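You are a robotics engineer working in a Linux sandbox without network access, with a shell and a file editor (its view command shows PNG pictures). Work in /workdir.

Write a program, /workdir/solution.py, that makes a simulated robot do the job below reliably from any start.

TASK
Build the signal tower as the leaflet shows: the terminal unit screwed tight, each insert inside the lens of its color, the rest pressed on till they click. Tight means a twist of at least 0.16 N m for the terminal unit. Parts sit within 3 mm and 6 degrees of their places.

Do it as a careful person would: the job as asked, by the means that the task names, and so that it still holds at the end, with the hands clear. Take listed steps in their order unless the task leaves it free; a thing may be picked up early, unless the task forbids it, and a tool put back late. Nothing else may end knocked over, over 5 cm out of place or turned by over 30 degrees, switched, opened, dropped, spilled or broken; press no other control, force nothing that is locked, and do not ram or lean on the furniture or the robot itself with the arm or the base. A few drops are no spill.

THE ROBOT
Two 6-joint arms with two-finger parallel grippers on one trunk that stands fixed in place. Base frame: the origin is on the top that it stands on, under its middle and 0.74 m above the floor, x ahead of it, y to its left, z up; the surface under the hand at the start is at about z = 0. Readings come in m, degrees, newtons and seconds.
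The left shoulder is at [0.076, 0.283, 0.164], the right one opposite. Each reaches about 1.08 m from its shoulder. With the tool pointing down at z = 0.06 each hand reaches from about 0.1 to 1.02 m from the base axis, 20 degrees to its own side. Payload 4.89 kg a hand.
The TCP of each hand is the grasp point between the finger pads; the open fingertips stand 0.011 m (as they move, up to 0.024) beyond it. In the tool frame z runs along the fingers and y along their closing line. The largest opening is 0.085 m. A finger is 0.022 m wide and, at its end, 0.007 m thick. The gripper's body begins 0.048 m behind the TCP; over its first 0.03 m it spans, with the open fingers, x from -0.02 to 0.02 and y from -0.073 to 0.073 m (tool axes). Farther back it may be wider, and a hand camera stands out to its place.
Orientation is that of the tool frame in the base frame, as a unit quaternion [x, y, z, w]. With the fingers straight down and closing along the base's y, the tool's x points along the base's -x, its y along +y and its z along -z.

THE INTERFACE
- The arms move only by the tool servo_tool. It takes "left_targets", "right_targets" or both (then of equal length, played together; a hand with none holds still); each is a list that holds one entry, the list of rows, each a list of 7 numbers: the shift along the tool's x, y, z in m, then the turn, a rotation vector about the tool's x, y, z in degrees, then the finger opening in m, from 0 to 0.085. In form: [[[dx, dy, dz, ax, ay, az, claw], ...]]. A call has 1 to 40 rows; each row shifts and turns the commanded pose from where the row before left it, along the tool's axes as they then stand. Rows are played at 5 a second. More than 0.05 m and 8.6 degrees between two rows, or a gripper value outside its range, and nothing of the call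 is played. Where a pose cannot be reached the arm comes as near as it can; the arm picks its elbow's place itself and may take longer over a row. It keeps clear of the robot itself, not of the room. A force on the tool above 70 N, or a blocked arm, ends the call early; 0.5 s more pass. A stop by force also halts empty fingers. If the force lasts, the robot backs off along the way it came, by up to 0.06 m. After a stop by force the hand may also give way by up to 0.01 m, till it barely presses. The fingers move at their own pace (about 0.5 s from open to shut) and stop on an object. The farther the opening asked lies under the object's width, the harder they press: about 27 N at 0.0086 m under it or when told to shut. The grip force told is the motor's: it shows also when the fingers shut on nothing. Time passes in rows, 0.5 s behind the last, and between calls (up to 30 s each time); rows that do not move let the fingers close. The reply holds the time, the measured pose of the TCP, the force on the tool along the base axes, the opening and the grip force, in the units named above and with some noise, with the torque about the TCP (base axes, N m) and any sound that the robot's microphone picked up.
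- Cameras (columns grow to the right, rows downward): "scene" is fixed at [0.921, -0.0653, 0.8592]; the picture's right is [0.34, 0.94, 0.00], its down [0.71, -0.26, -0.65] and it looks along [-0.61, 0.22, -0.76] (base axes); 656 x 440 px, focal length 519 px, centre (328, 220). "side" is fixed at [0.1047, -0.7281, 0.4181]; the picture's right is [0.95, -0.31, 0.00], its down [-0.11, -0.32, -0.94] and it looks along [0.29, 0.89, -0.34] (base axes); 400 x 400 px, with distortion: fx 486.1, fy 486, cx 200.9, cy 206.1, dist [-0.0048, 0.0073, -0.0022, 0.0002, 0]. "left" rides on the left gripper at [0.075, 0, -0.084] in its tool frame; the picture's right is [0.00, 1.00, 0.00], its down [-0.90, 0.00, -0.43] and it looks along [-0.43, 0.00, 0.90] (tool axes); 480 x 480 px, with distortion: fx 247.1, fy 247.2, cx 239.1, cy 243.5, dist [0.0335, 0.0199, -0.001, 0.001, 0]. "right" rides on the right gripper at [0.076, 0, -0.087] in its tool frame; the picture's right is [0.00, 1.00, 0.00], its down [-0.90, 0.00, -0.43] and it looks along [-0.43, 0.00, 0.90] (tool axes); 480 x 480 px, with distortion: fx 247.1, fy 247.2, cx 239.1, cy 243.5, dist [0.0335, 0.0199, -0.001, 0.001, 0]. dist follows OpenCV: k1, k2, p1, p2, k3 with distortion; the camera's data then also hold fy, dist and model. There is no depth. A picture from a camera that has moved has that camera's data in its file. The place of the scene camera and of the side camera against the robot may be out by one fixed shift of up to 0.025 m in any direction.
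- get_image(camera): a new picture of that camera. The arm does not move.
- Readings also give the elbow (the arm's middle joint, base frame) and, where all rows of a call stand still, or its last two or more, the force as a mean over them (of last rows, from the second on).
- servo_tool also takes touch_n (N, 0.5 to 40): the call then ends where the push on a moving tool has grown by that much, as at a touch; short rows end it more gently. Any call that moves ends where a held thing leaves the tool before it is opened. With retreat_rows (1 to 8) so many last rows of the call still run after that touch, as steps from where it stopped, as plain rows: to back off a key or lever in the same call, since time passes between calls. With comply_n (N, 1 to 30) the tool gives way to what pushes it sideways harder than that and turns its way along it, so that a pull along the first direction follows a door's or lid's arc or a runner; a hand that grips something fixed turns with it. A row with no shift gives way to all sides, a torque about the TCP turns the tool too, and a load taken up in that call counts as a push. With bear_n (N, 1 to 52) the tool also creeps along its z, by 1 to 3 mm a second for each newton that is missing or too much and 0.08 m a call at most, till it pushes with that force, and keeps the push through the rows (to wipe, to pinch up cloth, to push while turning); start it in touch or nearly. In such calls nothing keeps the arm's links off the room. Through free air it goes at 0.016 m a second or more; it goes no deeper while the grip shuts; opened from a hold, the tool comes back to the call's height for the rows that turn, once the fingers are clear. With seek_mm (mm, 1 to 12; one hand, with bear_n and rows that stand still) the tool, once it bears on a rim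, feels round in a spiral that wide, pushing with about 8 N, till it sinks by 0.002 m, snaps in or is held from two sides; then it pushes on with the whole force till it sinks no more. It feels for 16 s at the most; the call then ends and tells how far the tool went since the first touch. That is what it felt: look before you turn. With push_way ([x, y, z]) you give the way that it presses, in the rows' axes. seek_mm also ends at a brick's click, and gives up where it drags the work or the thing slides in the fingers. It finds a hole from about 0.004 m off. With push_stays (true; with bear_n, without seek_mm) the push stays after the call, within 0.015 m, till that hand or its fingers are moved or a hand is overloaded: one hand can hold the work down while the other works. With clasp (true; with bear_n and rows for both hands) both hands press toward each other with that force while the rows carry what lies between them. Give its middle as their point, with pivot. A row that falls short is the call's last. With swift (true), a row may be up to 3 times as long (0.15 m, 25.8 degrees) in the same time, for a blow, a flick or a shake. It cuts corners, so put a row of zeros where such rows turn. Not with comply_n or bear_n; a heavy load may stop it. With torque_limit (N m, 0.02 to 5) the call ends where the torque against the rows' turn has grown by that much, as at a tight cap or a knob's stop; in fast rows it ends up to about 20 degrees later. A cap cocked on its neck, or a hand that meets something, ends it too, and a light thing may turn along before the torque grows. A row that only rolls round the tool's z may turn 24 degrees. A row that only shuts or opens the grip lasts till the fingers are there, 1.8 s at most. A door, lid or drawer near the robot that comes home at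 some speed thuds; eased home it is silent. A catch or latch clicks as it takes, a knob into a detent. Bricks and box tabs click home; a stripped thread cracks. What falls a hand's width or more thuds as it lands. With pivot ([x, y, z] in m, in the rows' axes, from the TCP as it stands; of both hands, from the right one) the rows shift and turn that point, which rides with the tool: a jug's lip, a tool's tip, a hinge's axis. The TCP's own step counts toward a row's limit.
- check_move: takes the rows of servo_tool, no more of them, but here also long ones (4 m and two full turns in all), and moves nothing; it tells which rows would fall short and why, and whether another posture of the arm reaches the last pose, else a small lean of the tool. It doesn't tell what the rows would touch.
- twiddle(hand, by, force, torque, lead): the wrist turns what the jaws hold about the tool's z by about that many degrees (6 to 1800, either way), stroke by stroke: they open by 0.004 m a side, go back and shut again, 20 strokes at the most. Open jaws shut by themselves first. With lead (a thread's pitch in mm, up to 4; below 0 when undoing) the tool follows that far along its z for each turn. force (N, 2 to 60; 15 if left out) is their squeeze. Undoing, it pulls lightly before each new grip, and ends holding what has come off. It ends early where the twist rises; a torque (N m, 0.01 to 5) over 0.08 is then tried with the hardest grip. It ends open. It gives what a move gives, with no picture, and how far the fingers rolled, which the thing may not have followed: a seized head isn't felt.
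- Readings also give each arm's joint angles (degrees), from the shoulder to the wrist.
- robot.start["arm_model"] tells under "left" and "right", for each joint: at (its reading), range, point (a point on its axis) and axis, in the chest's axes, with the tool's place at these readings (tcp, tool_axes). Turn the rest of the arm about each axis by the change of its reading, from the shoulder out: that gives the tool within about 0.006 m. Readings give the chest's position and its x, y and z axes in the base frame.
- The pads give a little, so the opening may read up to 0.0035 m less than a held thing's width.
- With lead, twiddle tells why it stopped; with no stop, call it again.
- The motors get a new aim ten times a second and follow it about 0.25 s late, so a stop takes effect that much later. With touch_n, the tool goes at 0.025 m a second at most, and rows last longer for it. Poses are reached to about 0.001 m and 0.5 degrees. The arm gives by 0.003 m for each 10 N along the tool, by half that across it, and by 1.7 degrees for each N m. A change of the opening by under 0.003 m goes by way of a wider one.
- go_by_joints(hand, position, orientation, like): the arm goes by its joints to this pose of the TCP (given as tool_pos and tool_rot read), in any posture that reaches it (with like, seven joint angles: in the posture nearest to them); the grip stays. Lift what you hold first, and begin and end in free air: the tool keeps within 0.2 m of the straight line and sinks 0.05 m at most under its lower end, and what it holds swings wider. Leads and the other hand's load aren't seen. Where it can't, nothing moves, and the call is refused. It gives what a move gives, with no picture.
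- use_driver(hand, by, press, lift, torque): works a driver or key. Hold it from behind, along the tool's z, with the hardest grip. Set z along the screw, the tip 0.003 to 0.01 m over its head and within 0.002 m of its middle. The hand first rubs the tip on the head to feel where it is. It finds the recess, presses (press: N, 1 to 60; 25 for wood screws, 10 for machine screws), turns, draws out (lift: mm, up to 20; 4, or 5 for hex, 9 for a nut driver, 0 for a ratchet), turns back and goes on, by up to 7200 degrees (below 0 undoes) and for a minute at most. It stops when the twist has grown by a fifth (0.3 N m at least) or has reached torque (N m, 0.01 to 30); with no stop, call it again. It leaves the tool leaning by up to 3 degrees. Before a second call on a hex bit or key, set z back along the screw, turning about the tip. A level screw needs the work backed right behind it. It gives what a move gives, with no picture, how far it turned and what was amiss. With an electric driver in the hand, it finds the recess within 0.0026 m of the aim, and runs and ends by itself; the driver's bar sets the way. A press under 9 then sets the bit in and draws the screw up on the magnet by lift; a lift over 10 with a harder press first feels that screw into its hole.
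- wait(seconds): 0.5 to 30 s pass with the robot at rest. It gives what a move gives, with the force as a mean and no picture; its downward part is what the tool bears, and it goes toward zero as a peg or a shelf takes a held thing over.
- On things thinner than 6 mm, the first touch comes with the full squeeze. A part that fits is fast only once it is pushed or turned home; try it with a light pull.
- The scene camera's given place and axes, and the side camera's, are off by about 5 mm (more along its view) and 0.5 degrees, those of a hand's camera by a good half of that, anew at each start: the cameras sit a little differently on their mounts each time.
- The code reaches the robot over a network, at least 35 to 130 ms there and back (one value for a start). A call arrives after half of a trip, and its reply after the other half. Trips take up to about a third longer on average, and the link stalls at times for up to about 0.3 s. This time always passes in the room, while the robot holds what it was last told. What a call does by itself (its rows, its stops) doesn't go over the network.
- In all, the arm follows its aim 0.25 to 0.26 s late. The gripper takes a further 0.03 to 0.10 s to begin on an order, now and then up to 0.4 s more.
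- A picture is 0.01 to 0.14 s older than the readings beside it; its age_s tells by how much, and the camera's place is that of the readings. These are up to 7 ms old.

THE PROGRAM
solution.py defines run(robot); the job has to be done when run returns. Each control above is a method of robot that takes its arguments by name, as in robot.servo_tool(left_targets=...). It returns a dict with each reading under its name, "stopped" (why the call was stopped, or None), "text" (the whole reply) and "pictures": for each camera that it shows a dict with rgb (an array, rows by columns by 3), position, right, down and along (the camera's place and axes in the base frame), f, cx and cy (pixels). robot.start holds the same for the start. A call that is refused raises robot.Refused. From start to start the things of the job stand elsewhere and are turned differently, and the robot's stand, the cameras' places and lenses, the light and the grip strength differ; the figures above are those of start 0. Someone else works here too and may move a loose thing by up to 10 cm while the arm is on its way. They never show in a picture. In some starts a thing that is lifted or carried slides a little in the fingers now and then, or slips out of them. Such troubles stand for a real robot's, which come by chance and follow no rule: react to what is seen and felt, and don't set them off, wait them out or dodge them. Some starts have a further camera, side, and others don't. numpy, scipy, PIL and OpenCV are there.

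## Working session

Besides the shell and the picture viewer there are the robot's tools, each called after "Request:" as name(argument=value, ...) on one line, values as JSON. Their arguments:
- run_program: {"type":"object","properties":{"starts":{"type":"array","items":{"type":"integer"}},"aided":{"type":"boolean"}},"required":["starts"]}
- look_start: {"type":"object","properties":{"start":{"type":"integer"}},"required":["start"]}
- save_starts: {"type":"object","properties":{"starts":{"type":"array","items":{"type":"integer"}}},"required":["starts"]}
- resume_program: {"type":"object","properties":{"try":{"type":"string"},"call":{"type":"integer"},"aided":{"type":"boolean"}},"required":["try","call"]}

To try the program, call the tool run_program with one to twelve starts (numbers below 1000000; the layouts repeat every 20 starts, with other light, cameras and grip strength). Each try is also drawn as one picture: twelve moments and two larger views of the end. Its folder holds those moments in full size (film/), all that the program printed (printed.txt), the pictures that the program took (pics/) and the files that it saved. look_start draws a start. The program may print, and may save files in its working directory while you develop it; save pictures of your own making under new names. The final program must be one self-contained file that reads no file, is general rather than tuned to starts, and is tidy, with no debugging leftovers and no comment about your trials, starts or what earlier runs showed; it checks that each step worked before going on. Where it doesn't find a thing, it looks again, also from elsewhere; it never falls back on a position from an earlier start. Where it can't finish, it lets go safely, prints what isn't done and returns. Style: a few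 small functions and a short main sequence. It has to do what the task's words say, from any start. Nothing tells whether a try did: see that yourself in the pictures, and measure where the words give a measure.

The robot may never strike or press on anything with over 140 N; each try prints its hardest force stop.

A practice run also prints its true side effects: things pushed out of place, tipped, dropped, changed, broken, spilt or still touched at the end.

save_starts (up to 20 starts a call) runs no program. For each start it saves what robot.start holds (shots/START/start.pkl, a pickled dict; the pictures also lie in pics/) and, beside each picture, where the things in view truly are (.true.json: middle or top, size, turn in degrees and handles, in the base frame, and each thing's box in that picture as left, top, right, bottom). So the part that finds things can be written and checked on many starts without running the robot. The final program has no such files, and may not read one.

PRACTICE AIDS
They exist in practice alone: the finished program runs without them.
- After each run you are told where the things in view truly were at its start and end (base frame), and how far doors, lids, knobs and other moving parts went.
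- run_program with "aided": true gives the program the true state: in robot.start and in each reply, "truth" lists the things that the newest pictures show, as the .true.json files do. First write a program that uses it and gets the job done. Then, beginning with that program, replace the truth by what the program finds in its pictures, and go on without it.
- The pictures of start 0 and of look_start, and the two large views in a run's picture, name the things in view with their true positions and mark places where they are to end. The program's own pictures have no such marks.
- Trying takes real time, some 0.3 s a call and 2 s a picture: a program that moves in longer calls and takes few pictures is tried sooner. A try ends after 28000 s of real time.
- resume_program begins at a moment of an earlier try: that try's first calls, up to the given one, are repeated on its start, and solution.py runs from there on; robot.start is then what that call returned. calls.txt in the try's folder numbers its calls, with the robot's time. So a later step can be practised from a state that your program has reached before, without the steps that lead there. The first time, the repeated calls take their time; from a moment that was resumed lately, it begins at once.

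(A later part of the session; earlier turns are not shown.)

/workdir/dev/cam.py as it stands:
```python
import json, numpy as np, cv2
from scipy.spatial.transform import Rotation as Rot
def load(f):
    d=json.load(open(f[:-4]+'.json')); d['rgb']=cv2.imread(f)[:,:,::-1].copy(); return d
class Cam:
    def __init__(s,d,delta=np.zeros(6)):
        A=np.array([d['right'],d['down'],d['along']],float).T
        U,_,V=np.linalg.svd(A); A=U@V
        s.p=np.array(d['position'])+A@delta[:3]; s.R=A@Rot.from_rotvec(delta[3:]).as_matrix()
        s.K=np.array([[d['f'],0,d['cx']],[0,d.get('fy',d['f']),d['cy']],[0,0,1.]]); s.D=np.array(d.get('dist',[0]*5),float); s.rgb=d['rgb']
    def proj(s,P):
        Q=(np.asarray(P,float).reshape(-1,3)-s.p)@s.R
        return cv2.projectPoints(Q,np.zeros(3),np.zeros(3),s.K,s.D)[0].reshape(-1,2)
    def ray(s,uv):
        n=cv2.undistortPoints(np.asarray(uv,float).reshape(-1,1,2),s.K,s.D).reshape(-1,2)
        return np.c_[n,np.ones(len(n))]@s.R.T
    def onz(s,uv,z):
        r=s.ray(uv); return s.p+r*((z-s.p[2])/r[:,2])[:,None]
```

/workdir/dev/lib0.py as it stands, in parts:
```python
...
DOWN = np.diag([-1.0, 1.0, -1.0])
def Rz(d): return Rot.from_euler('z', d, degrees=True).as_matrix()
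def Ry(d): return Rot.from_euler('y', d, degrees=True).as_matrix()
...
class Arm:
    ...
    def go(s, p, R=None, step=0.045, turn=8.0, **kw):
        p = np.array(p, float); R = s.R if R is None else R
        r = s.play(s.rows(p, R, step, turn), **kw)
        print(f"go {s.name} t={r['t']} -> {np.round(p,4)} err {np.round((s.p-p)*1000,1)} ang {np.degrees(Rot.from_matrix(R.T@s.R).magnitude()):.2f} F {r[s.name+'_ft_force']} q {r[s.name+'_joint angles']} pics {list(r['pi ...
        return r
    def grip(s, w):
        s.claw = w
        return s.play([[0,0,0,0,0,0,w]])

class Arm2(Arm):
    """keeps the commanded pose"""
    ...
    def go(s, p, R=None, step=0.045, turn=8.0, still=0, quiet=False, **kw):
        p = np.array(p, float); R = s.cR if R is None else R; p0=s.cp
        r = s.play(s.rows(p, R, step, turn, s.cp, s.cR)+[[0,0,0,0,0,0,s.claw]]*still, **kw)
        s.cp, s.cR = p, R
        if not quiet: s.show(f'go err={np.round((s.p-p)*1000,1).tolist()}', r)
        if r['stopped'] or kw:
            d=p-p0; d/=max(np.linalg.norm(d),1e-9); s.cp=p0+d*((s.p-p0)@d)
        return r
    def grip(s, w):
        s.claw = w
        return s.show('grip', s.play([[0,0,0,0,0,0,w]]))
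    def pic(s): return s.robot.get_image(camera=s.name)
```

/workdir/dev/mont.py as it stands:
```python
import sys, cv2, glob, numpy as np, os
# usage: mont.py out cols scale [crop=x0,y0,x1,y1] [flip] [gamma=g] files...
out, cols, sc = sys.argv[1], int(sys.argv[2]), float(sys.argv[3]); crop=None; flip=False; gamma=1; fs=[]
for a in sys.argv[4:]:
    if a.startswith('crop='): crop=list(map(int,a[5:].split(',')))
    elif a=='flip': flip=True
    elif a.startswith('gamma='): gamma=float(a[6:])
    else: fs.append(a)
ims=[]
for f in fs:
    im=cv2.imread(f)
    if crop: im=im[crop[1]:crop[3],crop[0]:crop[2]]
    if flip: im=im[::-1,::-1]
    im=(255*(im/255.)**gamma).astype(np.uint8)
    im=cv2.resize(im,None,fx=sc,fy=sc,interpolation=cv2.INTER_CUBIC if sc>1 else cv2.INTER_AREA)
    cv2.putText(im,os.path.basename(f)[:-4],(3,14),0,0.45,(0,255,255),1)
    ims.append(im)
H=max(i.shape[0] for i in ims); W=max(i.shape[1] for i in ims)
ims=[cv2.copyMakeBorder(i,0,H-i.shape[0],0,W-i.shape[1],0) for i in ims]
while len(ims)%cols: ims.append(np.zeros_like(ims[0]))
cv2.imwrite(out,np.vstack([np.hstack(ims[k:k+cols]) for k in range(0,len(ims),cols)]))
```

```bash
cd /workdir; cut -c1-260 runs/009_start0/printed.txt | sed 's/stopped in row.*changed/TOUCH/'; 
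```

```text
grip t=180.1 p=[310.6, 148.8, 96.8] ang 0.15 F=[-0.3, 0.2, 0.7] T=[0.03, 0.01, 0.03] w=0.085 g=0.0 q7=-34.1  
grip t=186.8 p=[390.2, 284.6, 28.2] ang 0.54 F=[0.2, -1.1, -0.2] T=[-0.01, 0.02, 0.0] w=0.0187 g=26.8 q7=-59.3  
off 1 0 home 0.14500000000000002 go err=[-0.3, 0.5, 0.6] t=192.7 p=[309.1, 151.5, 141.6] ang 0.55 F=[-0.9, -0.1, 0.1] T=[0.01, -0.04, 0.0] w=0.0187 g=26.8 q7=-33.9 TOUCH  
off 2 0 home 0.14500000000000002 go err=[-0.6, 0.6, 0.5] t=196.9 p=[308.3, 152.4, 141.5] ang 0.47 F=[0.3, 0.2, 1.0] T=[-0.05, -0.04, -0.01] w=0.0187 g=26.6 q7=-34.0  
off 3 0 home 0.14500000000000002 go err=[-0.6, 0.1, 2.5] t=201.3 p=[307.8, 152.8, 143.5] ang 0.47 F=[1.2, -0.4, 0.7] T=[0.02, -0.03, 0.04] w=0.0187 g=26.8 q7=-34.0 TOUCH  
off 0 1.5 home 0.14500000000000002 go err=[-0.6, 0.6, 3.3] t=205.7 p=[310.6, 151.5, 144.3] ang 0.54 F=[-0.8, -0.5, 1.2] T=[-0.01, 0.01, -0.02] w=0.0187 g=27.1 q7=-34.1 TOUCH  
off 0 2.5 home 0.14500000000000002 go err=[-0.8, 1.0, 3.6] t=209.8 p=[311.3, 152.4, 144.6] ang 0.54 F=[0.0, -0.3, 0.1] T=[-0.03, 0.03, 0.03] w=0.0187 g=26.3 q7=-34.2 TOUCH  
off 0 0 home 0.14500000000000002 go err=[-0.9, 1.2, 2.1] t=214.2 p=[309.0, 151.3, 143.1] ang 0.54 F=[-0.8, 1.4, 0.6] T=[-0.02, 0.01, 0.02] w=0.0187 g=26.9 q7=-33.9 TOUCH  
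go err=[-1.0, 1.3, 2.7] t=217.1 p=[308.9, 151.4, 142.7] ang 0.54 F=[0.3, -0.5, -0.4] T=[0.03, 0.02, 0.04] w=0.0187 g=27.0 q7=-33.9 TOUCH  
[('term', [0.31, 0.15, 0.052], 0, [0.03, 0.073]), ('lens', [0.31, 0.15, 0.092], 0, [0.066, 0.117])]
grip t=218.2 p=[308.9, 151.4, 142.7] ang 0.54 F=[0.7, 0.9, -0.4] T=[-0.01, 0.0, 0.0] w=0.045 g=0.1 q7=-33.9  
grip t=227.1 p=[338.3, -163.2, 36.8] ang 0.47 F=[0.0, 0.2, 0.5] T=[0.01, 0.01, 0.0] w=0.0541 g=26.6 q7=-7.1  
off 1 0 home 0.146 go err=[0.0, 0.2, 9.0] t=235.0 p=[309.4, 151.2, 151.0] ang 0.47 F=[1.6, 0.1, -2.6] T=[-0.01, -0.06, 0.02] w=0.0541 g=27.4 q7=-33.9 TOUCH  
off 2 0 home 0.146 go err=[0.2, -0.0, 8.7] t=238.8 p=[309.1, 151.8, 150.7] ang 0.47 F=[0.8, -1.0, -1.9] T=[-0.05, -0.05, 0.02] w=0.0541 g=26.8 q7=-34.0 TOUCH  
off 3 0 home 0.146 go err=[0.2, 0.3, 9.2] t=242.7 p=[308.6, 153.0, 151.2] ang 0.48 F=[0.3, -0.5, -1.1] T=[-0.01, -0.01, 0.04] w=0.0541 g=26.7 q7=-34.1 TOUCH  
off 0 4 home 0.146 go err=[-0.2, 1.1, 12.7] t=246.1 p=[313.2, 153.2, 154.7] ang 0.55 F=[-1.8, 0.3, 0.1] T=[0.0, 0.0, -0.01] w=0.0541 g=26.4 q7=-34.5 TOUCH  
off 0 0 home 0.146 go err=[-0.5, 0.9, 9.3] t=249.8 p=[309.4, 151.0, 151.3] ang 0.63 F=[0.3, 0.3, -0.8] T=[-0.01, 0.0, 0.03] w=0.0541 g=26.9 q7=-33.8 TOUCH  
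go err=[-0.4, 0.8, 12.9] t=254.4 p=[309.5, 150.9, 146.9] ang 0.63 F=[-1.6, -0.1, 0.9] T=[0.03, 0.01, -0.01] w=0.0541 g=26.6 q7=-33.8 TOUCH ['heard: snap']
[('lens', [0.31, 0.15, 0.092], 0, [0.066, 0.117]), ('lens', [0.31, 0.15, 0.136], 0, [0.11, 0.161])]
grip t=255.6 p=[309.5, 150.9, 146.8] ang 0.63 F=[0.3, 0.0, -0.3] T=[0.04, -0.01, -0.04] w=0.085 g=0.0 q7=-33.8  
grip t=262.2 p=[344.1, 268.5, 35.1] ang 0.44 F=[0.0, 0.9, 0.2] T=[0.01, -0.03, 0.01] w=0.019 g=27.3 q7=-56.2  
go err=[-0.1, 0.8, 9.1] t=268.6 p=[309.8, 150.9, 189.1] ang 0.44 F=[0.2, 0.0, 0.6] T=[-0.04, 0.03, 0.01] w=0.019 g=26.5 q7=-34.1 TOUCH  
[('lens', [0.31, 0.15, 0.092], 0, [0.066, 0.117]), ('lens', [0.31, 0.15, 0.136], 0, [0.11, 0.161])]
grip t=269.8 p=[309.8, 150.9, 189.0] ang 0.44 F=[-0.9, -0.9, 0.0] T=[-0.04, 0.0, -0.01] w=0.045 g=0.0 q7=-34.1  
grip t=278.2 p=[410.4, 214.6, 35.3] ang 0.44 F=[0.4, 0.3, -0.3] T=[0.01, -0.01, 0.0] w=0.0532 g=26.3 q7=-48.6  
go err=[-0.6, 1.3, 11.5] t=285.6 p=[309.3, 151.4, 189.5] ang 0.39 F=[-0.6, 0.0, 0.6] T=[-0.02, -0.03, -0.03] w=0.0532 g=26.7 q7=-34.3 TOUCH ['heard: snap']
[('lens', [0.31, 0.149, 0.136], 1, [0.11, 0.162]), ('lens', [0.311, 0.149, 0.18], 1, [0.154, 0.206])]
grip t=286.9 p=[308.8, 150.4, 189.5] ang 0.39 F=[0.4, -0.3, 0.1] T=[-0.02, -0.03, 0.0] w=0.0853 g=0.1 q7=-34.1  
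grip t=295.2 p=[264.4, 323.6, 52.5] ang 0.19 F=[-1.0, 0.5, 3.7] T=[0.02, -0.06, 0.03] w=0.0419 g=26.9 q7=-70.8  
go err=[0.1, 1.0, 37.8] t=303.9 p=[310.0, 151.1, 250.8] ang 0.28 F=[-0.6, 0.2, 1.5] T=[-0.01, 0.04, 0.01] w=0.0419 g=26.5 q7=-34.1 TOUCH ['heard: snap']
[('lens', [0.311, 0.149, 0.18], 0, [0.154, 0.206]), ('buzz', [0.311, 0.149, 0.217], 0, [0.198, 0.236])]
grip t=305.2 p=[310.0, 151.0, 250.8] ang 0.28 F=[-0.1, -0.6, 0.4] T=[0.01, -0.04, 0.05] w=0.0854 g=0.0 q7=-34.1  
grip t=312.7 p=[328.6, 29.1, 67.2] ang 0.85 F=[0.0, 0.0, -0.2] T=[0.01, 0.01, 0.01] w=0.0002 g=19.0 q7=-20.6  ['hardest press of base, trunk or arm so far: 53 N', 'stops so far: 1']
go err=[2.9, 4.2, 19.2] t=318.9 p=[312.8, 154.3, 259.2] ang 0.85 F=[0.3, 0.5, 1.8] T=[-0.01, 0.03, 0.03] w=0.0002 g=19.3 q7=-34.9 TOUCH  ['hardest press of base, trunk or arm so far: 53 N', 'stops so far: 1
[('lens', [0.31, 0.15, 0.18], 0, [0.154, 0.205]), ('buzz', [0.31, 0.15, 0.217], 0, [0.198, 0.235])]
grip t=320.5 p=[312.9, 154.4, 259.3] ang 0.85 F=[-0.7, 0.2, 0.9] T=[0.04, 0.01, 0.03] w=0.0852 g=0.1 q7=-34.9  ['hardest press of base, trunk or arm so far: 53 N', 'stops so far: 1']
[('lens', [0.31, 0.15, 0.18], 0, [0.154, 0.205]), ('buzz', [0.31, 0.15, 0.217], 0, [0.198, 0.235])]
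```

```bash
cd /workdir && ls runs/009_start0/film; grep -n -E " 31[0-4]\.| 30[6-9]\." runs/009_start0/calls.txt; cat dev/lib0.py > solution.py; cat >> solution.py <<'EOF'

def run(robot):
    L = Arm2(robot, 'left'); Rr = Arm2(robot,'right')
    print(robot.start['text'])
    for c in ('scene','side','left'): robot.get_image(camera=c)
    L.go(L.p+[0,0,0.1]); L.go([0.33,-0.05,0.2]); L.go([0.25,-0.2,0.2], Rz(162)@DOWN if False else Rz(-18)@DOWN)
    for yaw,w in ((-18,0.085),(-108,0.085),(-108,0.054),(-108,0.02)):
        L.claw=w
        L.go([0.25,-0.25,0.12], Rz(yaw)@DOWN, still=3)
        robot.get_image(camera='side')
    Rr.go([0.45,-0.5,0.3], Rz(110)@DOWN)
    Rr.go([0.45,-0.45,0.15], Rz(135)@Ry(-64.5)@DOWN)
    robot.get_image(camera='right')
    L.go([0.25,-0.25,0.12], Rz(-45)@DOWN, still=3)
    robot.get_image(camera='right')
    L.grip(0.085)
    L.go([0.25,-0.25,0.12], Rz(-135)@DOWN, still=3)
    robot.get_image(camera='right')
EOF
```

```text
00_123s.png
01_138s.png
02_146s.png
03_164s.png
04_184s.png
05_195s.png
06_217s.png
07_229s.png
08_256s.png
09_286s.png
10_301s.png
11_322s.png
171:171 306.2 s servo_tool
172:172 307.5 s servo_tool
173:173 309.1 s servo_tool
174:174 311.3 s servo_tool
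175:175 312.7 s servo_tool
176:176 314.5 s servo_tool
```

Request:
resume_program(try="runs/009_start0", call=174, aided=true)

```text
start 0: the program ran to its end; ended at 332 s after 22 calls; force stops 0; side effects: none; picture: runs/010_start0/film.png
truly, at the start (base frame, m): led insert middle [0.435, 0.139, 0.016], turned 86.0 degrees; led insert middle [0.392, 0.283, 0.016], turned -23.0 degrees; led insert middle [0.345, 0.268, 0.016], turned -13.0 degrees; terminal unit middle [0.137, 0.122, 0.022], turned -35.0 degrees; lens module middle [0.434, -0.265, 0.026], turned -169.0 degrees; lens module middle [0.338, -0.165, 0.026], turned 75.0 degrees; lens module middle [0.412, 0.212, 0.026], turned 38.0 degrees; buzzer middle [0.265, 0.322, 0.019], turned -108.0 degrees; top cap middle [0.323, 0.027, 0.01], turned -7.0 degrees; leaflet middle [0.569, 0.498, 0.133], turned -78.0 degrees; lamp stand middle [0.38, 0.44, 0.006], turned -90.0 degrees
truly, at the end (base frame, m): terminal unit middle [0.31, 0.15, 0.052], turned -32.0 degrees; lens module middle [0.31, 0.15, 0.092], turned -169.0 degrees; lens module middle [0.31, 0.15, 0.136], turned 74.0 degrees; lens module middle [0.311, 0.149, 0.18], turned 39.0 degrees; buzzer middle [0.311, 0.149, 0.217], turned -108.0 degrees; top cap middle [0.323, 0.027, 0.01], turned -7.0 degrees
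rm so far: 60 N', 'stops so far: 1']
go err=[-0.2, -0.6, 0.7] t=314.7 p=[249.8, -200.6, 200.7] ang 0.38 F=[0.2, -0.2, 0.7] T=[0.0, -0.02, 0.01] w=0.0852 g=0.0 q7=43.2  ['hardest press of base, trunk or arm so far: 60 N', 'stops so far: 1']
go err=[0.2, 8.6, 14.0] t=315.9 p=[250.2, -241.4, 134.0] ang 0.33 F=[-0.4, -0.3, 0.6] T=[-0.04, 0.0, 0.03] w=0.0852 g=0.0 q7=44.7  ['left hand out of reach, approached as far as the arm can: row 3 (row 3: the arm would meet the other arm; short by 0.017 m and 0.0 degrees)', 'hardest press of base, trunk or arm so far: 60 N', 'stops so far: 1']
go err=[0.2, 8.8, 14.2] t=317.0 p=[250.2, -241.2, 134.2] ang 84.35 F=[-0.2, -0.2, -0.4] T=[0.0, 0.0, -0.01] w=0.0852 g=0.1 q7=39.0  ['left hand out of reach, approached as far as the arm can: row 2 (row 2: the arm would meet the other arm; short by 0.0 m and 8.0 degrees)', 'hardest press of base, trunk or arm so far: 60 N', 'stops so far: 1']
go err=[0.2, 8.8, 14.2] t=318.8 p=[250.2, -241.2, 134.2] ang 83.76 F=[0.6, 0.5, 0.0] T=[0.03, 0.0, 0.01] w=0.0546 g=0.2 q7=38.5  ['hardest press of base, trunk or arm so far: 60 N', 'stops so far: 1']
go err=[0.2, 8.8, 14.2] t=320.5 p=[250.2, -241.2, 134.2] ang 83.76 F=[-0.3, -0.1, 0.4] T=[-0.04, 0.0, 0.01] w=0.0201 g=0.0 q7=38.5  ['hardest press of base, trunk or arm so far: 60 N', 'stops so far: 1']
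go err=[-187.0, -280.2, 47.1] t=321.6 p=[263.0, -780.2, 347.1] ang 158.26 F=[-0.2, -0.7, 0.7] T=[-0.01, 0.02, 0.02] w=0.0853 g=0.0 q7=-31.3  ['right hand out of reach, approached as far as the arm can: row 2 (row 2: the arm would meet the other arm; short by 0.008 m and 4.0 degrees)', 'hardest press of base, trunk or arm so far: 60 N', 'stops so far: 1']
go err=[-167.3, -376.5, 47.3] t=324.0 p=[282.7, -826.5, 197.3] ang 158.06 F=[-0.9, 0.1, -0.7] T=[0.02, -0.02, -0.02] w=0.0853 g=0.1 q7=-84.6  ['hardest press of base, trunk or arm so far: 60 N', 'stops so far: 1']
go err=[0.9, 9.0, 13.8] t=327.0 p=[250.9, -241.0, 133.8] ang 83.65 F=[-1.5, 0.5, 0.2] T=[0.02, 0.0, 0.02] w=0.0201 g=0.0 q7=101.4  ['hardest press of base, trunk or arm so far: 60 N', 'stops so far: 1']
grip t=328.3 p=[250.9, -241.0, 133.7] ang 83.65 F=[0.1, 0.3, -0.1] T=[0.01, -0.01, 0.0] w=0.0851 g=0.0 q7=101.4  ['hardest press of base, trunk or arm so far: 60 N', 'stops so far: 1']
go err=[0.9, 9.0, 13.8] t=331.9 p=[250.9, -241.0, 133.8] ang 83.97 F=[-0.5, -0.7, 0.7] T=[-0.01, -0.03, 0.0] w=0.0851 g=0.0 q7=11.6  ['hardest press of base, trunk or arm so far: 60 N', 'stops so far: 1']
```

```bash
cd /workdir; head -30 runs/010_start0/printed.txt | cut -c1-250; ls runs/010_start0/pics | tail -22 | grep png; python3 dev/mont.py tmp/a.png 4 0.95 gamma=0.7 $(ls runs/010_start0/pics/*.png | tail -n 10 | grep -v scene)
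```

```text
t: 310.1
left_tool_pos: [0.3291, 0.0299, 0.067]
left_tool_rot: [0.498, 0.867, -0.002, 0.004]
left_ft_force: [0.0, -1.1, -0.6]
left_wrist_torque: [0.01, 0.02, 0.0]
left_width: 0.0852
left_finger_force: 0.1
left_joint angles: [38.9, 9.9, 0.0, 124.6, 134.9, 89.8, -20.8]
left_elbow: [0.1123, 0.3714, 0.5799]
right_tool_pos: [0.2498, -0.8001, 0.3505]
right_tool_rot: [0.498, 0.867, 0.0, 0.002]
right_ft_force: [0.5, 0.2, -0.3]
right_wrist_torque: [0.01, -0.01, -0.01]
right_width: 0.0853
right_finger_force: 0.1
right_joint angles: [-81.9, -12.1, 0.0, 100.2, 88.3, 89.9, -22.1]
right_elbow: [0.0542, -0.3341, 0.584]
left joints allow a turn about the tool's z of: [150.0, -190.0]
the left forearm leant on something, up to 64 N
chest position: [0.0, 0.0, 0.164]
chest axes: [[1.0, 0.0, 0.0], [0.0, 1.0, 0.0], [0.0, 0.0, 1.0]]
hardest press of base, trunk or arm so far: 60 N
stops so far: 1
stopped in row 4 (left hand): the arm was blocked (forearm on something outside); the commanded pose is now the measured one
go err=[-0.9, -0.1, 0.5] t=311.9 p=[328.2, 29.8, 167.5] ang 0.00 F=[-0.2, -0.7, -0.6] T=[0.01, -0.04, -0.03] w=0.0852 g=0.1 q7=-20.7  ['hardest press of base, trunk or arm so far: 60 N', 'stops so far: 1']
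go err=[-0.4, 0.3, 0.5] t=312.9 p=[329.6, -49.7, 200.5] ang 0.41 F=[0.1, 0.7, 0.2] T=[0.03, 0.02, 0.01] w=0.0852 g=0.0 q7=-13.8  ['hardest press of base, trunk or arm so far: 60 N', 'stops so far: 1']
go err=[-0.2, -0.6, 0.7] t=314.7 p=[249.8, -200.6, 200.7] ang 0.38 F=[0.2, -0.2, 0.7] T=[0.0, -0.02, 0.01] w=0.0852 g=0.0 q7=43.2  ['hardest press of base, trunk or arm so far: 60 N', 'stops so far: 1']
go err=[0.2, 8.6, 14.0] t=315.9 p=[250.2, -241.4, 134.0] ang 0.33 F=[-0.4, -0.3, 0.6] T=[-0.04, 0.0, 0.03] w=0.0852 g=0.0 q7=44.7  ['left hand out of reach, approached as far as the arm can: row 3 (row 3: the arm would meet the other arm; short by 0.
go err=[0.2, 8.8, 14.2] t=317.0 p=[250.2, -241.2, 134.2] ang 84.35 F=[-0.2, -0.2, -0.4] T=[0.0, 0.0, -0.01] w=0.0852 g=0.1 q7=39.0  ['left hand out of reach, approached as far as the arm can: row 2 (row 2: the arm would meet the other arm; short by 0
go err=[0.2, 8.8, 14.2] t=318.8 p=[250.2, -241.2, 134.2] ang 83.76 F=[0.6, 0.5, 0.0] T=[0.03, 0.0, 0.01] w=0.0546 g=0.2 q7=38.5  ['hardest press of base, trunk or arm so far: 60 N', 'stops so far: 1']
206_scene.png
207_side.png
208_left.png
213_side.png
215_side.png
217_side.png
219_side.png
222_right.png
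225_right.png
228_right.png
```

View /workdir/tmp/a.png

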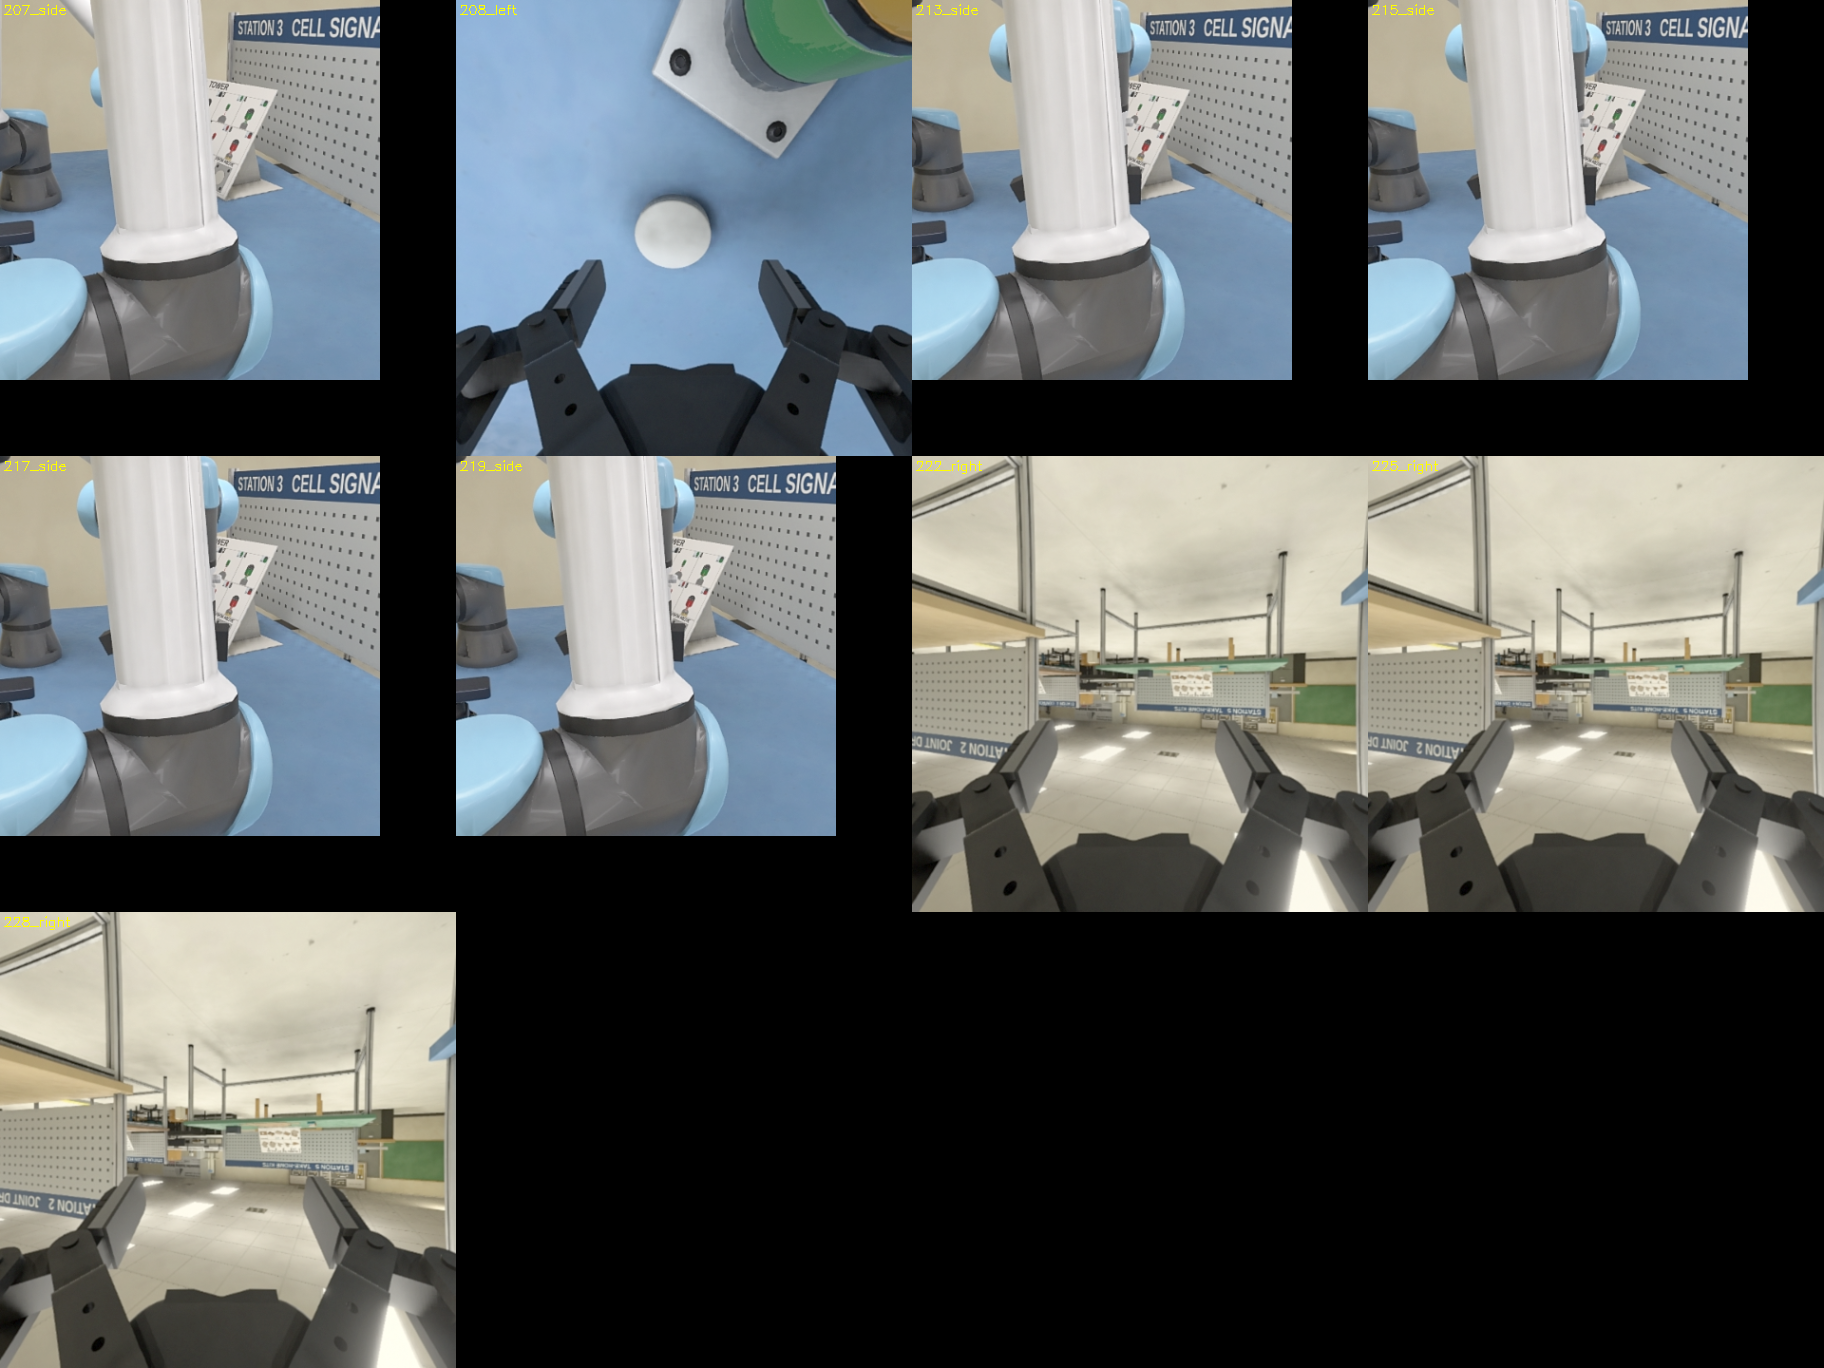

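```bash
cd /workdir; cat dev/lib0.py > solution.py; cat >> solution.py <<'EOF'

def run(robot):
    L = Arm2(robot, 'left'); Rr = Arm2(robot,'right')
    for yaw,w in ((-28,0.085),(-118,0.085),(-28,0.054),(-28,0.02)):
        Rr.claw=w
        Rr.go([0.36,-0.25,0.15], Rz(yaw)@DOWN, still=3)
        robot.get_image(camera='side')
    Rr.claw=0.085
    Rr.go([0.36,-0.25,0.35],DOWN)
    def arc(A,s,a0,a1,r=0.38,z=0.35):
        for a in np.linspace(a0,a1,int(abs(a1-a0)/30)+2):
            A.go([0.06+r*np.cos(np.radians(a)), s*0.42+r*np.sin(np.radians(a)), z], Rz(a)@DOWN, quiet=a!=a1)
    arc(Rr,-1,0,-145)
    Rr.pic(); robot.get_image(camera='scene')
    L.go([0.4,0.1,0.3],DOWN)
    L.go([0.25,0.0,0.2],Rz(-160)@Ry(-40)@DOWN); L.pic()
    L.go([0.25,0.0,0.3],Rz(-90)@DOWN)
    L.go([0.15,0.2,0.3],Rz(-110)@DOWN); L.pic()
    L.go([0.12,0.17,0.25],Rz(-120)@Ry(-35)@DOWN); L.pic()
    L.go([0.3,0.1,0.3],Rz(-40)@DOWN)
    def chk(A, poses, claw=0.085):
        rows=[]; p0,R0=A.cp,A.cR
        for p,R in poses:
            p=np.array(p,float)
            rows.append([*map(float,R0.T@(p-p0)),*map(float,Rot.from_matrix(R0.T@R).as_rotvec(degrees=True)),claw]); p0,R0=p,R
        t=time.time(); r=robot.check_move(**{A.name+'_targets':[rows]})
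        print([np.round(p,3).tolist() for p,R in poses][-2:], round(time.time()-t,2), r['text'])
        return r
    for z in (0.03,0.1,0.2,0.35):
        for yaw in (-40,50,-130,140-10):
            R=Rz(yaw)@DOWN
            print('z',z,'yaw',yaw,end=' ')
            r=chk(L,[([0.3,0.1,z],Rz((yaw-40)/2)@DOWN),([0.3,0.1,z],R),([0.06,0.42,z],R)])
    print(r.keys())
    for z in (0.03,0.1,0.2,0.35):
        for yaw in (-90,0,-180):
            R=Rz(yaw)@DOWN
            print('z',z,'yaw',yaw,end=' ')
            chk(L,[([0.3,0.0,z],R),([-0.05,0.0,z],R)])
EOF
```

```text
(no output)
```

Request:
run_program(starts=[0], aided=true)

```text
start 0: the program ran to its end; ended at 43 s after 54 calls; force stops 0; side effects: none; picture: runs/011_start0/film.png
truly, at the start (base frame, m): led insert middle [0.435, 0.139, 0.016], turned 86.0 degrees; led insert middle [0.392, 0.283, 0.016], turned -23.0 degrees; led insert middle [0.345, 0.268, 0.016], turned -13.0 degrees; terminal unit middle [0.137, 0.122, 0.022], turned -35.0 degrees; lens module middle [0.434, -0.265, 0.026], turned -169.0 degrees; lens module middle [0.338, -0.165, 0.026], turned 75.0 degrees; lens module middle [0.412, 0.212, 0.026], turned 38.0 degrees; buzzer middle [0.265, 0.322, 0.019], turned -108.0 degrees; top cap middle [0.323, 0.027, 0.01], turned -7.0 degrees; leaflet middle [0.569, 0.498, 0.133], turned -78.0 degrees; lamp stand middle [0.38, 0.44, 0.006], turned -90.0 degrees
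truly, at the end (base frame, m): led insert middle [0.435, 0.139, 0.016], turned 86.0 degrees; led insert middle [0.392, 0.283, 0.016], turned -23.0 degrees; led insert middle [0.345, 0.268, 0.016], turned -13.0 degrees; terminal unit middle [0.137, 0.122, 0.022], turned -35.0 degrees; lens module middle [0.434, -0.265, 0.026], turned -169.0 degrees; lens module middle [0.338, -0.165, 0.026], turned 75.0 degrees; lens module middle [0.412, 0.212, 0.026], turned 38.0 degrees; buzzer middle [0.265, 0.322, 0.019], turned -108.0 degrees; top cap middle [0.323, 0.027, 0.01], turned -7.0 degrees
3, 0.0, 0.03], [-0.05, 0.0, 0.03]] 0.41 left hand would fall short: row 2 (row 2: the arm would meet the robot's body; short by 0.12 m and 0.0 degrees; no clear posture reaches the last pose from here; it does with the tool turned by [-21.0, -21.0, 0.0] degrees about the base axes)
z 0.1 yaw -90 [[0.3, 0.0, 0.1], [-0.05, 0.0, 0.1]] 0.42 left hand would fall short: row 2 (row 2: the arm would meet the robot's body; short by 0.135 m and 0.0 degrees; no clear posture reaches the last pose from here)
z 0.1 yaw 0 [[0.3, 0.0, 0.1], [-0.05, 0.0, 0.1]] 0.42 left hand would fall short: row 2 (row 2: the arm would meet the robot's body; short by 0.141 m and 0.0 degrees; no clear posture reaches the last pose from here)
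z 0.1 yaw -180 [[0.3, 0.0, 0.1], [-0.05, 0.0, 0.1]] 0.45 left hand would fall short: row 2 (row 2: the arm would meet the robot's body; short by 0.104 m and 0.0 degrees; no clear posture reaches the last pose from here; it does with the tool turned by [-21.0, -21.0, 0.0] degrees about the base axes)
z 0.2 yaw -90 [[0.3, 0.0, 0.2], [-0.05, 0.0, 0.2]] 0.91 left hand would fall short: row 2 (row 2: the arm would meet the robot's body; short by 0.111 m and 0.0 degrees; no clear posture reaches the last pose from here)
z 0.2 yaw 0 [[0.3, 0.0, 0.2], [-0.05, 0.0, 0.2]] 0.34 left hand would fall short: row 2 (row 2: the arm would meet the robot's body; short by 0.118 m and 0.0 degrees; no clear posture reaches the last pose from here)
z 0.2 yaw -180 [[0.3, 0.0, 0.2], [-0.05, 0.0, 0.2]] 0.47 left hand would fall short: row 2 (row 2: the arm would meet the robot's body; short by 0.078 m and 0.0 degrees; no clear posture reaches the last pose from here)
z 0.35 yaw -90 [[0.3, 0.0, 0.35], [-0.05, 0.0, 0.35]] 0.38 left hand would fall short: row 2 (row 2: the arm would meet the robot's body; short by 0.075 m and 0.0 degrees; no clear posture reaches the last pose from here)
z 0.35 yaw 0 [[0.3, 0.0, 0.35], [-0.05, 0.0, 0.35]] 0.31 left hand would fall short: row 2 (row 2: the arm would meet the robot's body; short by 0.083 m and 0.0 degrees; no clear posture reaches the last pose from here; it does with the tool turned by [-21.0, 21.0, 0.0] degrees about the base axes)
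z 0.35 yaw -180 [[0.3, 0.0, 0.35], [-0.05, 0.0, 0.35]] 0.4 left hand would fall short: row 2 (row 2: the arm would meet the robot's body; short by 0.043 m and 0.0 degrees; no clear posture reaches the last pose from here; it does with the tool turned by [-21.0, 21.0, 0.0] degrees about the base axes)
```

```bash
cd /workdir; cat runs/011_start0/printed.txt | cut -c1-330 | head -14; tail -3 runs/011_start0/calls.txt; python3 dev/mont.py tmp/a.png 3 1 gamma=0.7 $(ls runs/011_start0/pics/*.png | tail -n 9)
```

```text
go err=[1.2, 0.2, -0.5] t=2.6 p=[361.2, -249.8, 149.5] ang 0.35 F=[-0.3, 1.3, -0.5] T=[0.02, 0.01, -0.01] w=0.0853 g=0.0 q7=34.5  
go err=[0.1, 0.0, 0.0] t=6.3 p=[360.1, -250.0, 150.0] ang 0.28 F=[-0.9, -0.7, 0.9] T=[0.03, -0.03, 0.02] w=0.0853 g=0.1 q7=124.6  
go err=[0.0, 0.1, 0.5] t=10.1 p=[360.0, -249.9, 150.5] ang 0.17 F=[0.0, -0.2, -0.6] T=[0.02, 0.04, 0.02] w=0.0542 g=0.1 q7=34.7  
go err=[0.0, 0.1, 0.4] t=11.8 p=[360.0, -249.9, 150.4] ang 0.17 F=[-0.5, 0.6, -0.3] T=[0.0, 0.01, 0.0] w=0.02 g=0.0 q7=34.7  
go err=[1.0, 0.9, 1.4] t=13.5 p=[361.0, -249.1, 351.4] ang 0.28 F=[0.1, -0.4, 0.6] T=[-0.03, 0.01, -0.01] w=0.0851 g=0.2 q7=6.6  
go err=[1.9, 0.6, 1.0] t=24.3 p=[-249.4, -637.4, 351.0] ang 0.30 F=[-0.6, -0.8, -0.1] T=[0.01, 0.02, 0.0] w=0.0851 g=0.1 q7=-20.9  
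go err=[0.3, -0.2, 0.3] t=26.4 p=[400.3, 99.8, 300.3] ang 0.11 F=[-0.3, 0.1, -0.3] T=[-0.01, 0.02, 0.0] w=0.0852 g=0.0 q7=26.6  
go err=[-0.2, -0.8, -0.2] t=31.3 p=[249.8, -0.8, 199.8] ang 0.25 F=[-0.2, -0.9, -0.1] T=[-0.01, 0.0, 0.0] w=0.0852 g=0.0 q7=-135.8  
go err=[-0.6, -0.7, 0.5] t=34.0 p=[249.4, -0.7, 300.5] ang 0.38 F=[0.1, -0.2, 0.3] T=[-0.01, -0.01, -0.01] w=0.0852 g=0.0 q7=-40.9  
go err=[-0.6, -0.1, 0.5] t=35.6 p=[149.4, 199.9, 300.5] ang 0.35 F=[0.3, 0.1, 0.4] T=[0.0, -0.02, 0.01] w=0.0852 g=0.0 q7=-76.7  
go err=[-0.3, -0.5, 0.6] t=37.3 p=[119.7, 169.5, 250.6] ang 0.18 F=[0.0, 0.9, 0.2] T=[0.01, 0.02, -0.02] w=0.0852 g=0.0 q7=-126.8  
go err=[0.3, -0.5, 0.5] t=40.2 p=[300.3, 99.5, 300.5] ang 0.37 F=[0.2, 0.0, 0.6] T=[0.01, 0.0, 0.02] w=0.0852 g=0.1 q7=-6.0  
z 0.03 yaw -40 [[0.3, 0.1, 0.03], [0.06, 0.42, 0.03]] 0.39 left hand would fall short: row 3 (row 3: the arm would meet the robot's body; short by 0.249 m and 0.0 degrees; no clear posture reaches the last pose from here)
z 0.03 yaw 50 [[0.3, 0.1, 0.03], [0.06, 0.42, 0.03]] 0.41 left hand would fall short: row 3 (row 3: the arm would meet the robot's body; short by 0.247 m and 0.0 degrees; no clear posture reaches the last pose from here)
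52 42.9 s check_move
53 43.0 s check_move
54 43.1 s check_move
```

View /workdir/tmp/a.png

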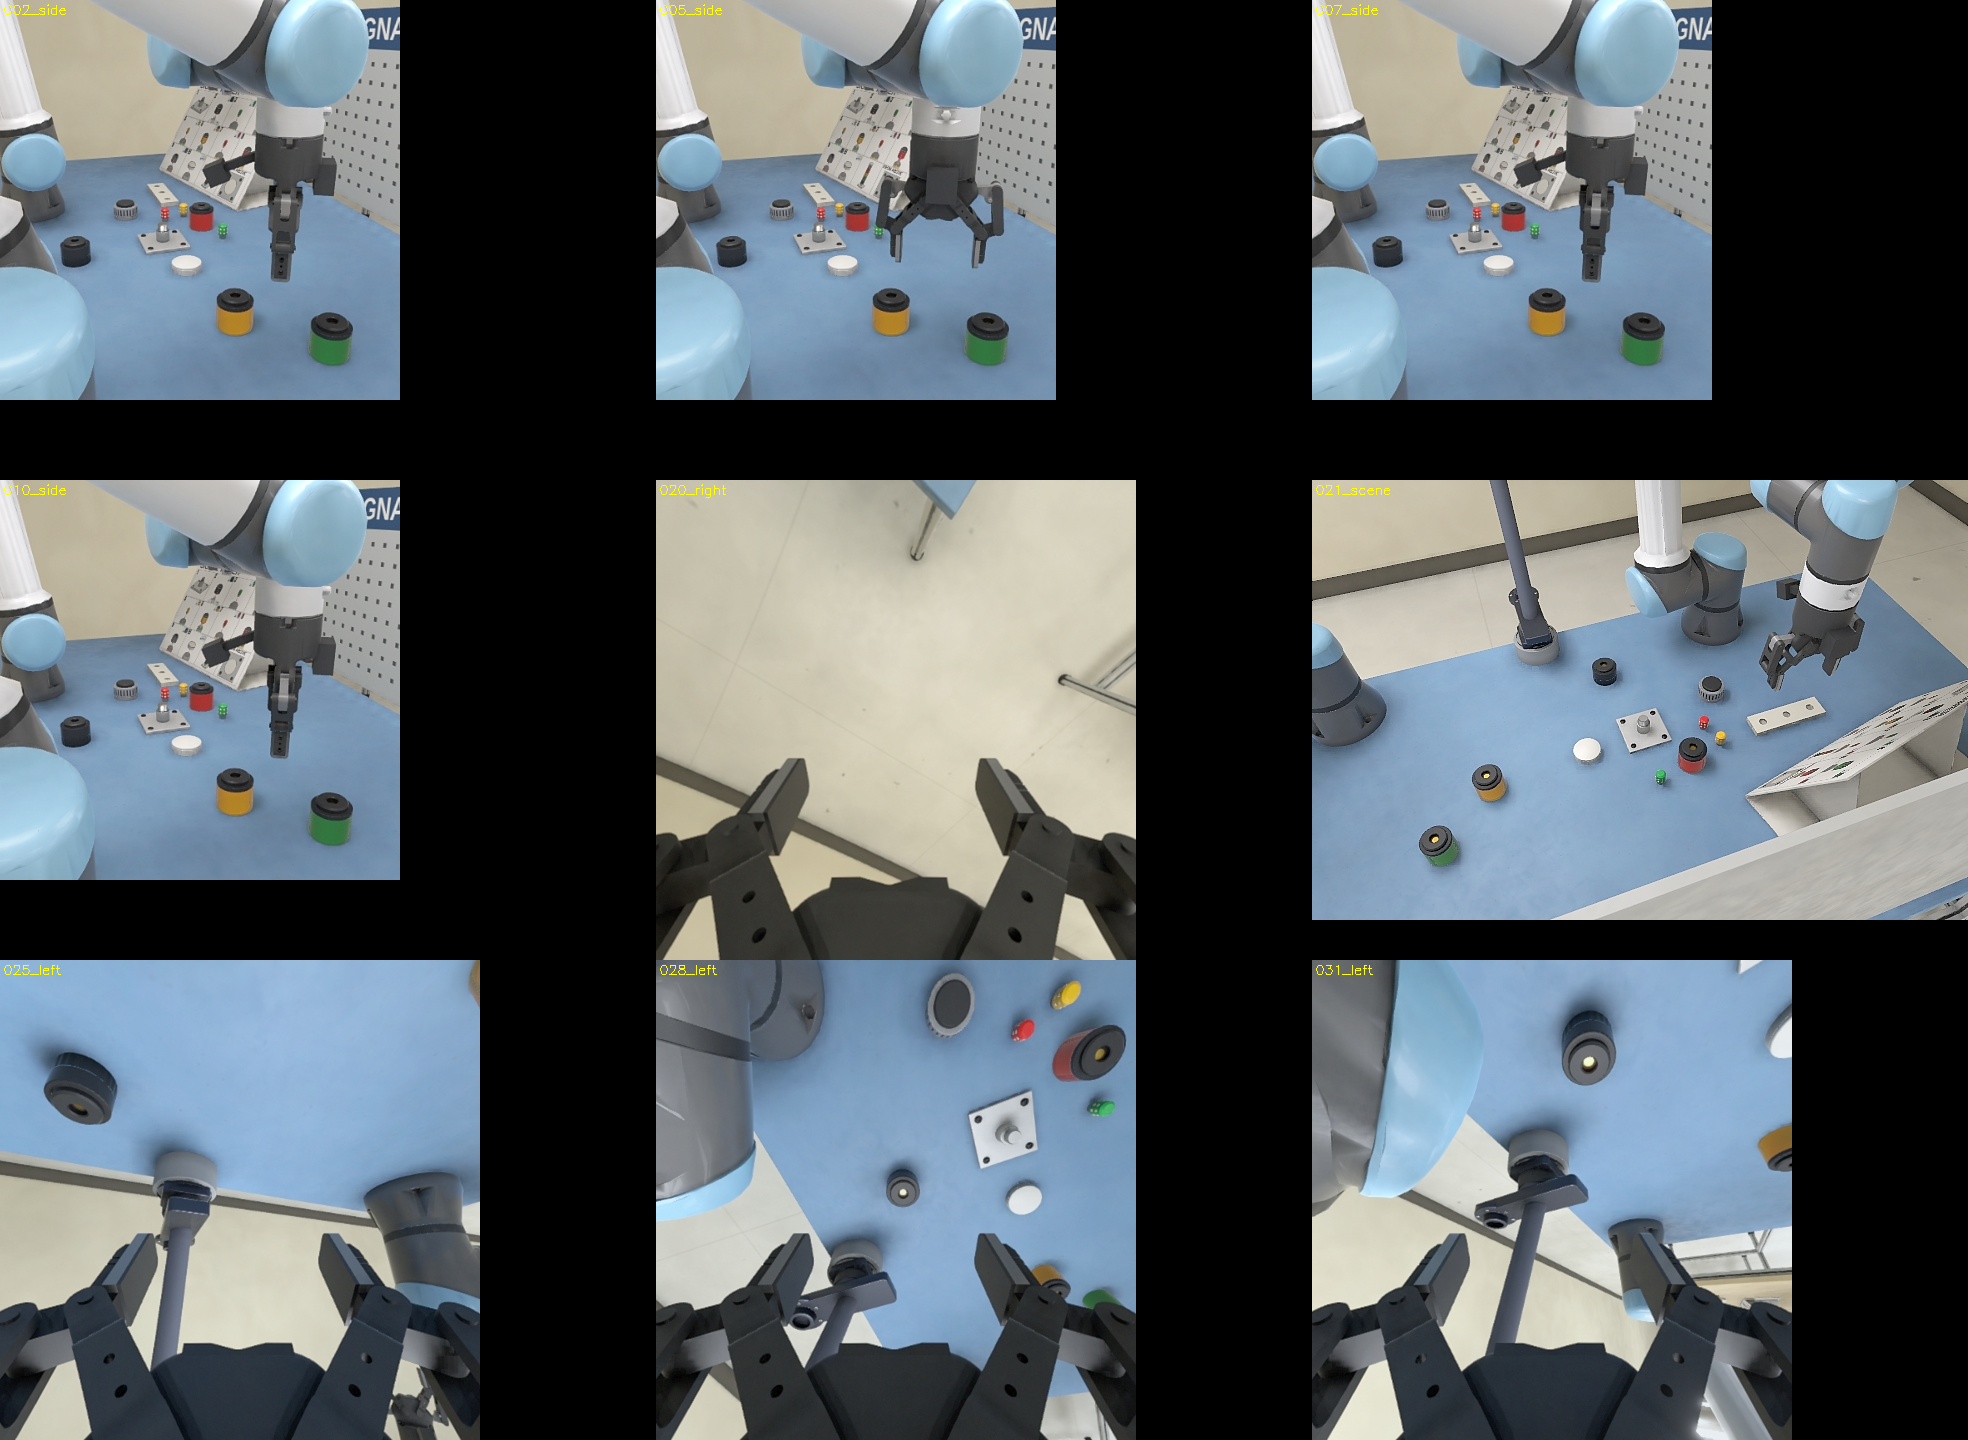

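```bash
cd /workdir && grep "^z " runs/011_start0/printed.txt | sed -E 's/\[\[.*\]\] [0-9.]+ left hand would fall short: //; s/; no clear.*//' | cut -c1-150; python3 - <<'EOF'
import sys; sys.path.insert(0,'dev')
from cam import *
DOWN = np.diag([-1.0, 1.0, -1.0])
def Rz(d): return Rot.from_euler('z', d, degrees=True).as_matrix()
ims=[]
# fix side camera shift using known things
from scipy.optimize import least_squares
d=load('runs/011_start0/pics/002_side.png')
for n,yaw,ax in ((2,-28,0),(5,-118,1)):
    c=Cam(load(f'runs/011_start0/pics/{n:03d}_side.png')); R=Rz(yaw)@DOWN; p=np.array([0.36,-0.25,0.15])
    a=np.arange(-0.13,0.13,0.0004); z=np.arange(-0.3,0.04,0.0004)
    A,Z=np.meshgrid(a,z); P=np.zeros(A.shape+(3,)); P[...,ax]=A; P[...,2]=Z
    uv=c.proj(P.reshape(-1,3)@R.T+p).reshape(A.shape+(2,)).astype(np.float32)
    im=cv2.remap((255*(c.rgb[:,:,::-1]/255.)**0.6).astype(np.uint8),uv[...,0],uv[...,1],cv2.INTER_CUBIC)
    for k in range(-12,13,2):
        x=int((k/100+0.13)/0.0004); cv2.line(im,(x,0),(x,900),(0,255,255) if k==0 else (0,160,160),1); cv2.putText(im,str(k),(x,12),0,0.4,(0,0,255))
    for k in range(-28,4,2):
        y=int((k/100+0.3)/0.0004); cv2.line(im,(0,y),(900,y),(0,255,255) if k==0 else (0,160,160),1); cv2.putText(im,str(k),(0,y),0,0.4,(0,0,255))
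    ims.append(im)
cv2.imwrite('tmp/a.png',np.hstack(ims))
EOF
```

```text
z 0.03 yaw -40 row 3 (row 3: the arm would meet the robot's body; short by 0.249 m and 0.0 degrees
z 0.03 yaw 50 row 3 (row 3: the arm would meet the robot's body; short by 0.247 m and 0.0 degrees
z 0.03 yaw -130 row 3 (row 3: the arm would meet the robot's body; short by 0.247 m and 0.0 degrees
z 0.03 yaw 130 row 3 (row 3: the arm would meet the robot's body; short by 0.248 m and 0.0 degrees
z 0.1 yaw -40 row 3 (row 3: the arm would meet the robot's body; short by 0.211 m and 0.0 degrees
z 0.1 yaw 50 row 3 (row 3: the arm would meet the robot's body; short by 0.205 m and 0.0 degrees
z 0.1 yaw -130 row 3 (row 3: the arm would meet the robot's body; short by 0.205 m and 0.0 degrees
z 0.1 yaw 130 row 3 (row 3: the arm would meet the robot's body; short by 0.19 m and 0.0 degrees
z 0.2 yaw -40 row 3 (row 3: the arm would meet the robot's body; short by 0.178 m and 0.0 degrees
z 0.2 yaw 50 row 3 (row 3: the arm would meet the robot's body; short by 0.185 m and 0.0 degrees
z 0.2 yaw -130 row 3 (row 3: the arm would meet the robot's body; short by 0.185 m and 0.0 degrees
z 0.2 yaw 130 row 3 (row 3: the arm would meet the robot's body; short by 0.183 m and 0.0 degrees
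z 0.35 yaw -40 row 3 (row 3: the arm can't take that pose from this posture; short by 0.133 m and 0.0 degrees
z 0.35 yaw 50 row 3 (row 3: the arm can't take that pose from this posture; short by 0.133 m and 0.0 degrees
z 0.35 yaw -130 row 3 (row 3: the arm can't take that pose from this posture; short by 0.133 m and 0.0 degrees
z 0.35 yaw 130 row 3 (row 3: the arm can't take that pose from this posture; short by 0.134 m and 0.0 degrees
z 0.03 yaw -90 row 2 (row 2: the arm would meet the robot's body; short by 0.161 m and 0.0 degrees
z 0.03 yaw 0 row 2 (row 2: the arm would meet the robot's body; short by 0.159 m and 0.0 degrees
z 0.03 yaw -180 row 2 (row 2: the arm would meet the robot's body; short by 0.12 m and 0.0 degrees
z 0.1 yaw -90 row 2 (row 2: the arm would meet the robot's body; short by 0.135 m and 0.0 degrees
z 0.1 yaw 0 row 2 (row 2: the arm would meet the robot's body; short by 0.141 m and 0.0 degrees
z 0.1 yaw -180 row 2 (row 2: the arm would meet the robot's body; short by 0.104 m and 0.0 degrees
z 0.2 yaw -90 row 2 (row 2: the arm would meet the robot's body; short by 0.111 m and 0.0 degrees
z 0.2 yaw 0 row 2 (row 2: the arm would meet the robot's body; short by 0.118 m and 0.0 degrees
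z 0.2 yaw -180 row 2 (row 2: the arm would meet the robot's body; short by 0.078 m and 0.0 degrees
z 0.35 yaw -90 row 2 (row 2: the arm would meet the robot's body; short by 0.075 m and 0.0 degrees
z 0.35 yaw 0 row 2 (row 2: the arm would meet the robot's body; short by 0.083 m and 0.0 degrees
z 0.35 yaw -180 row 2 (row 2: the arm would meet the robot's body; short by 0.043 m and 0.0 degrees
```

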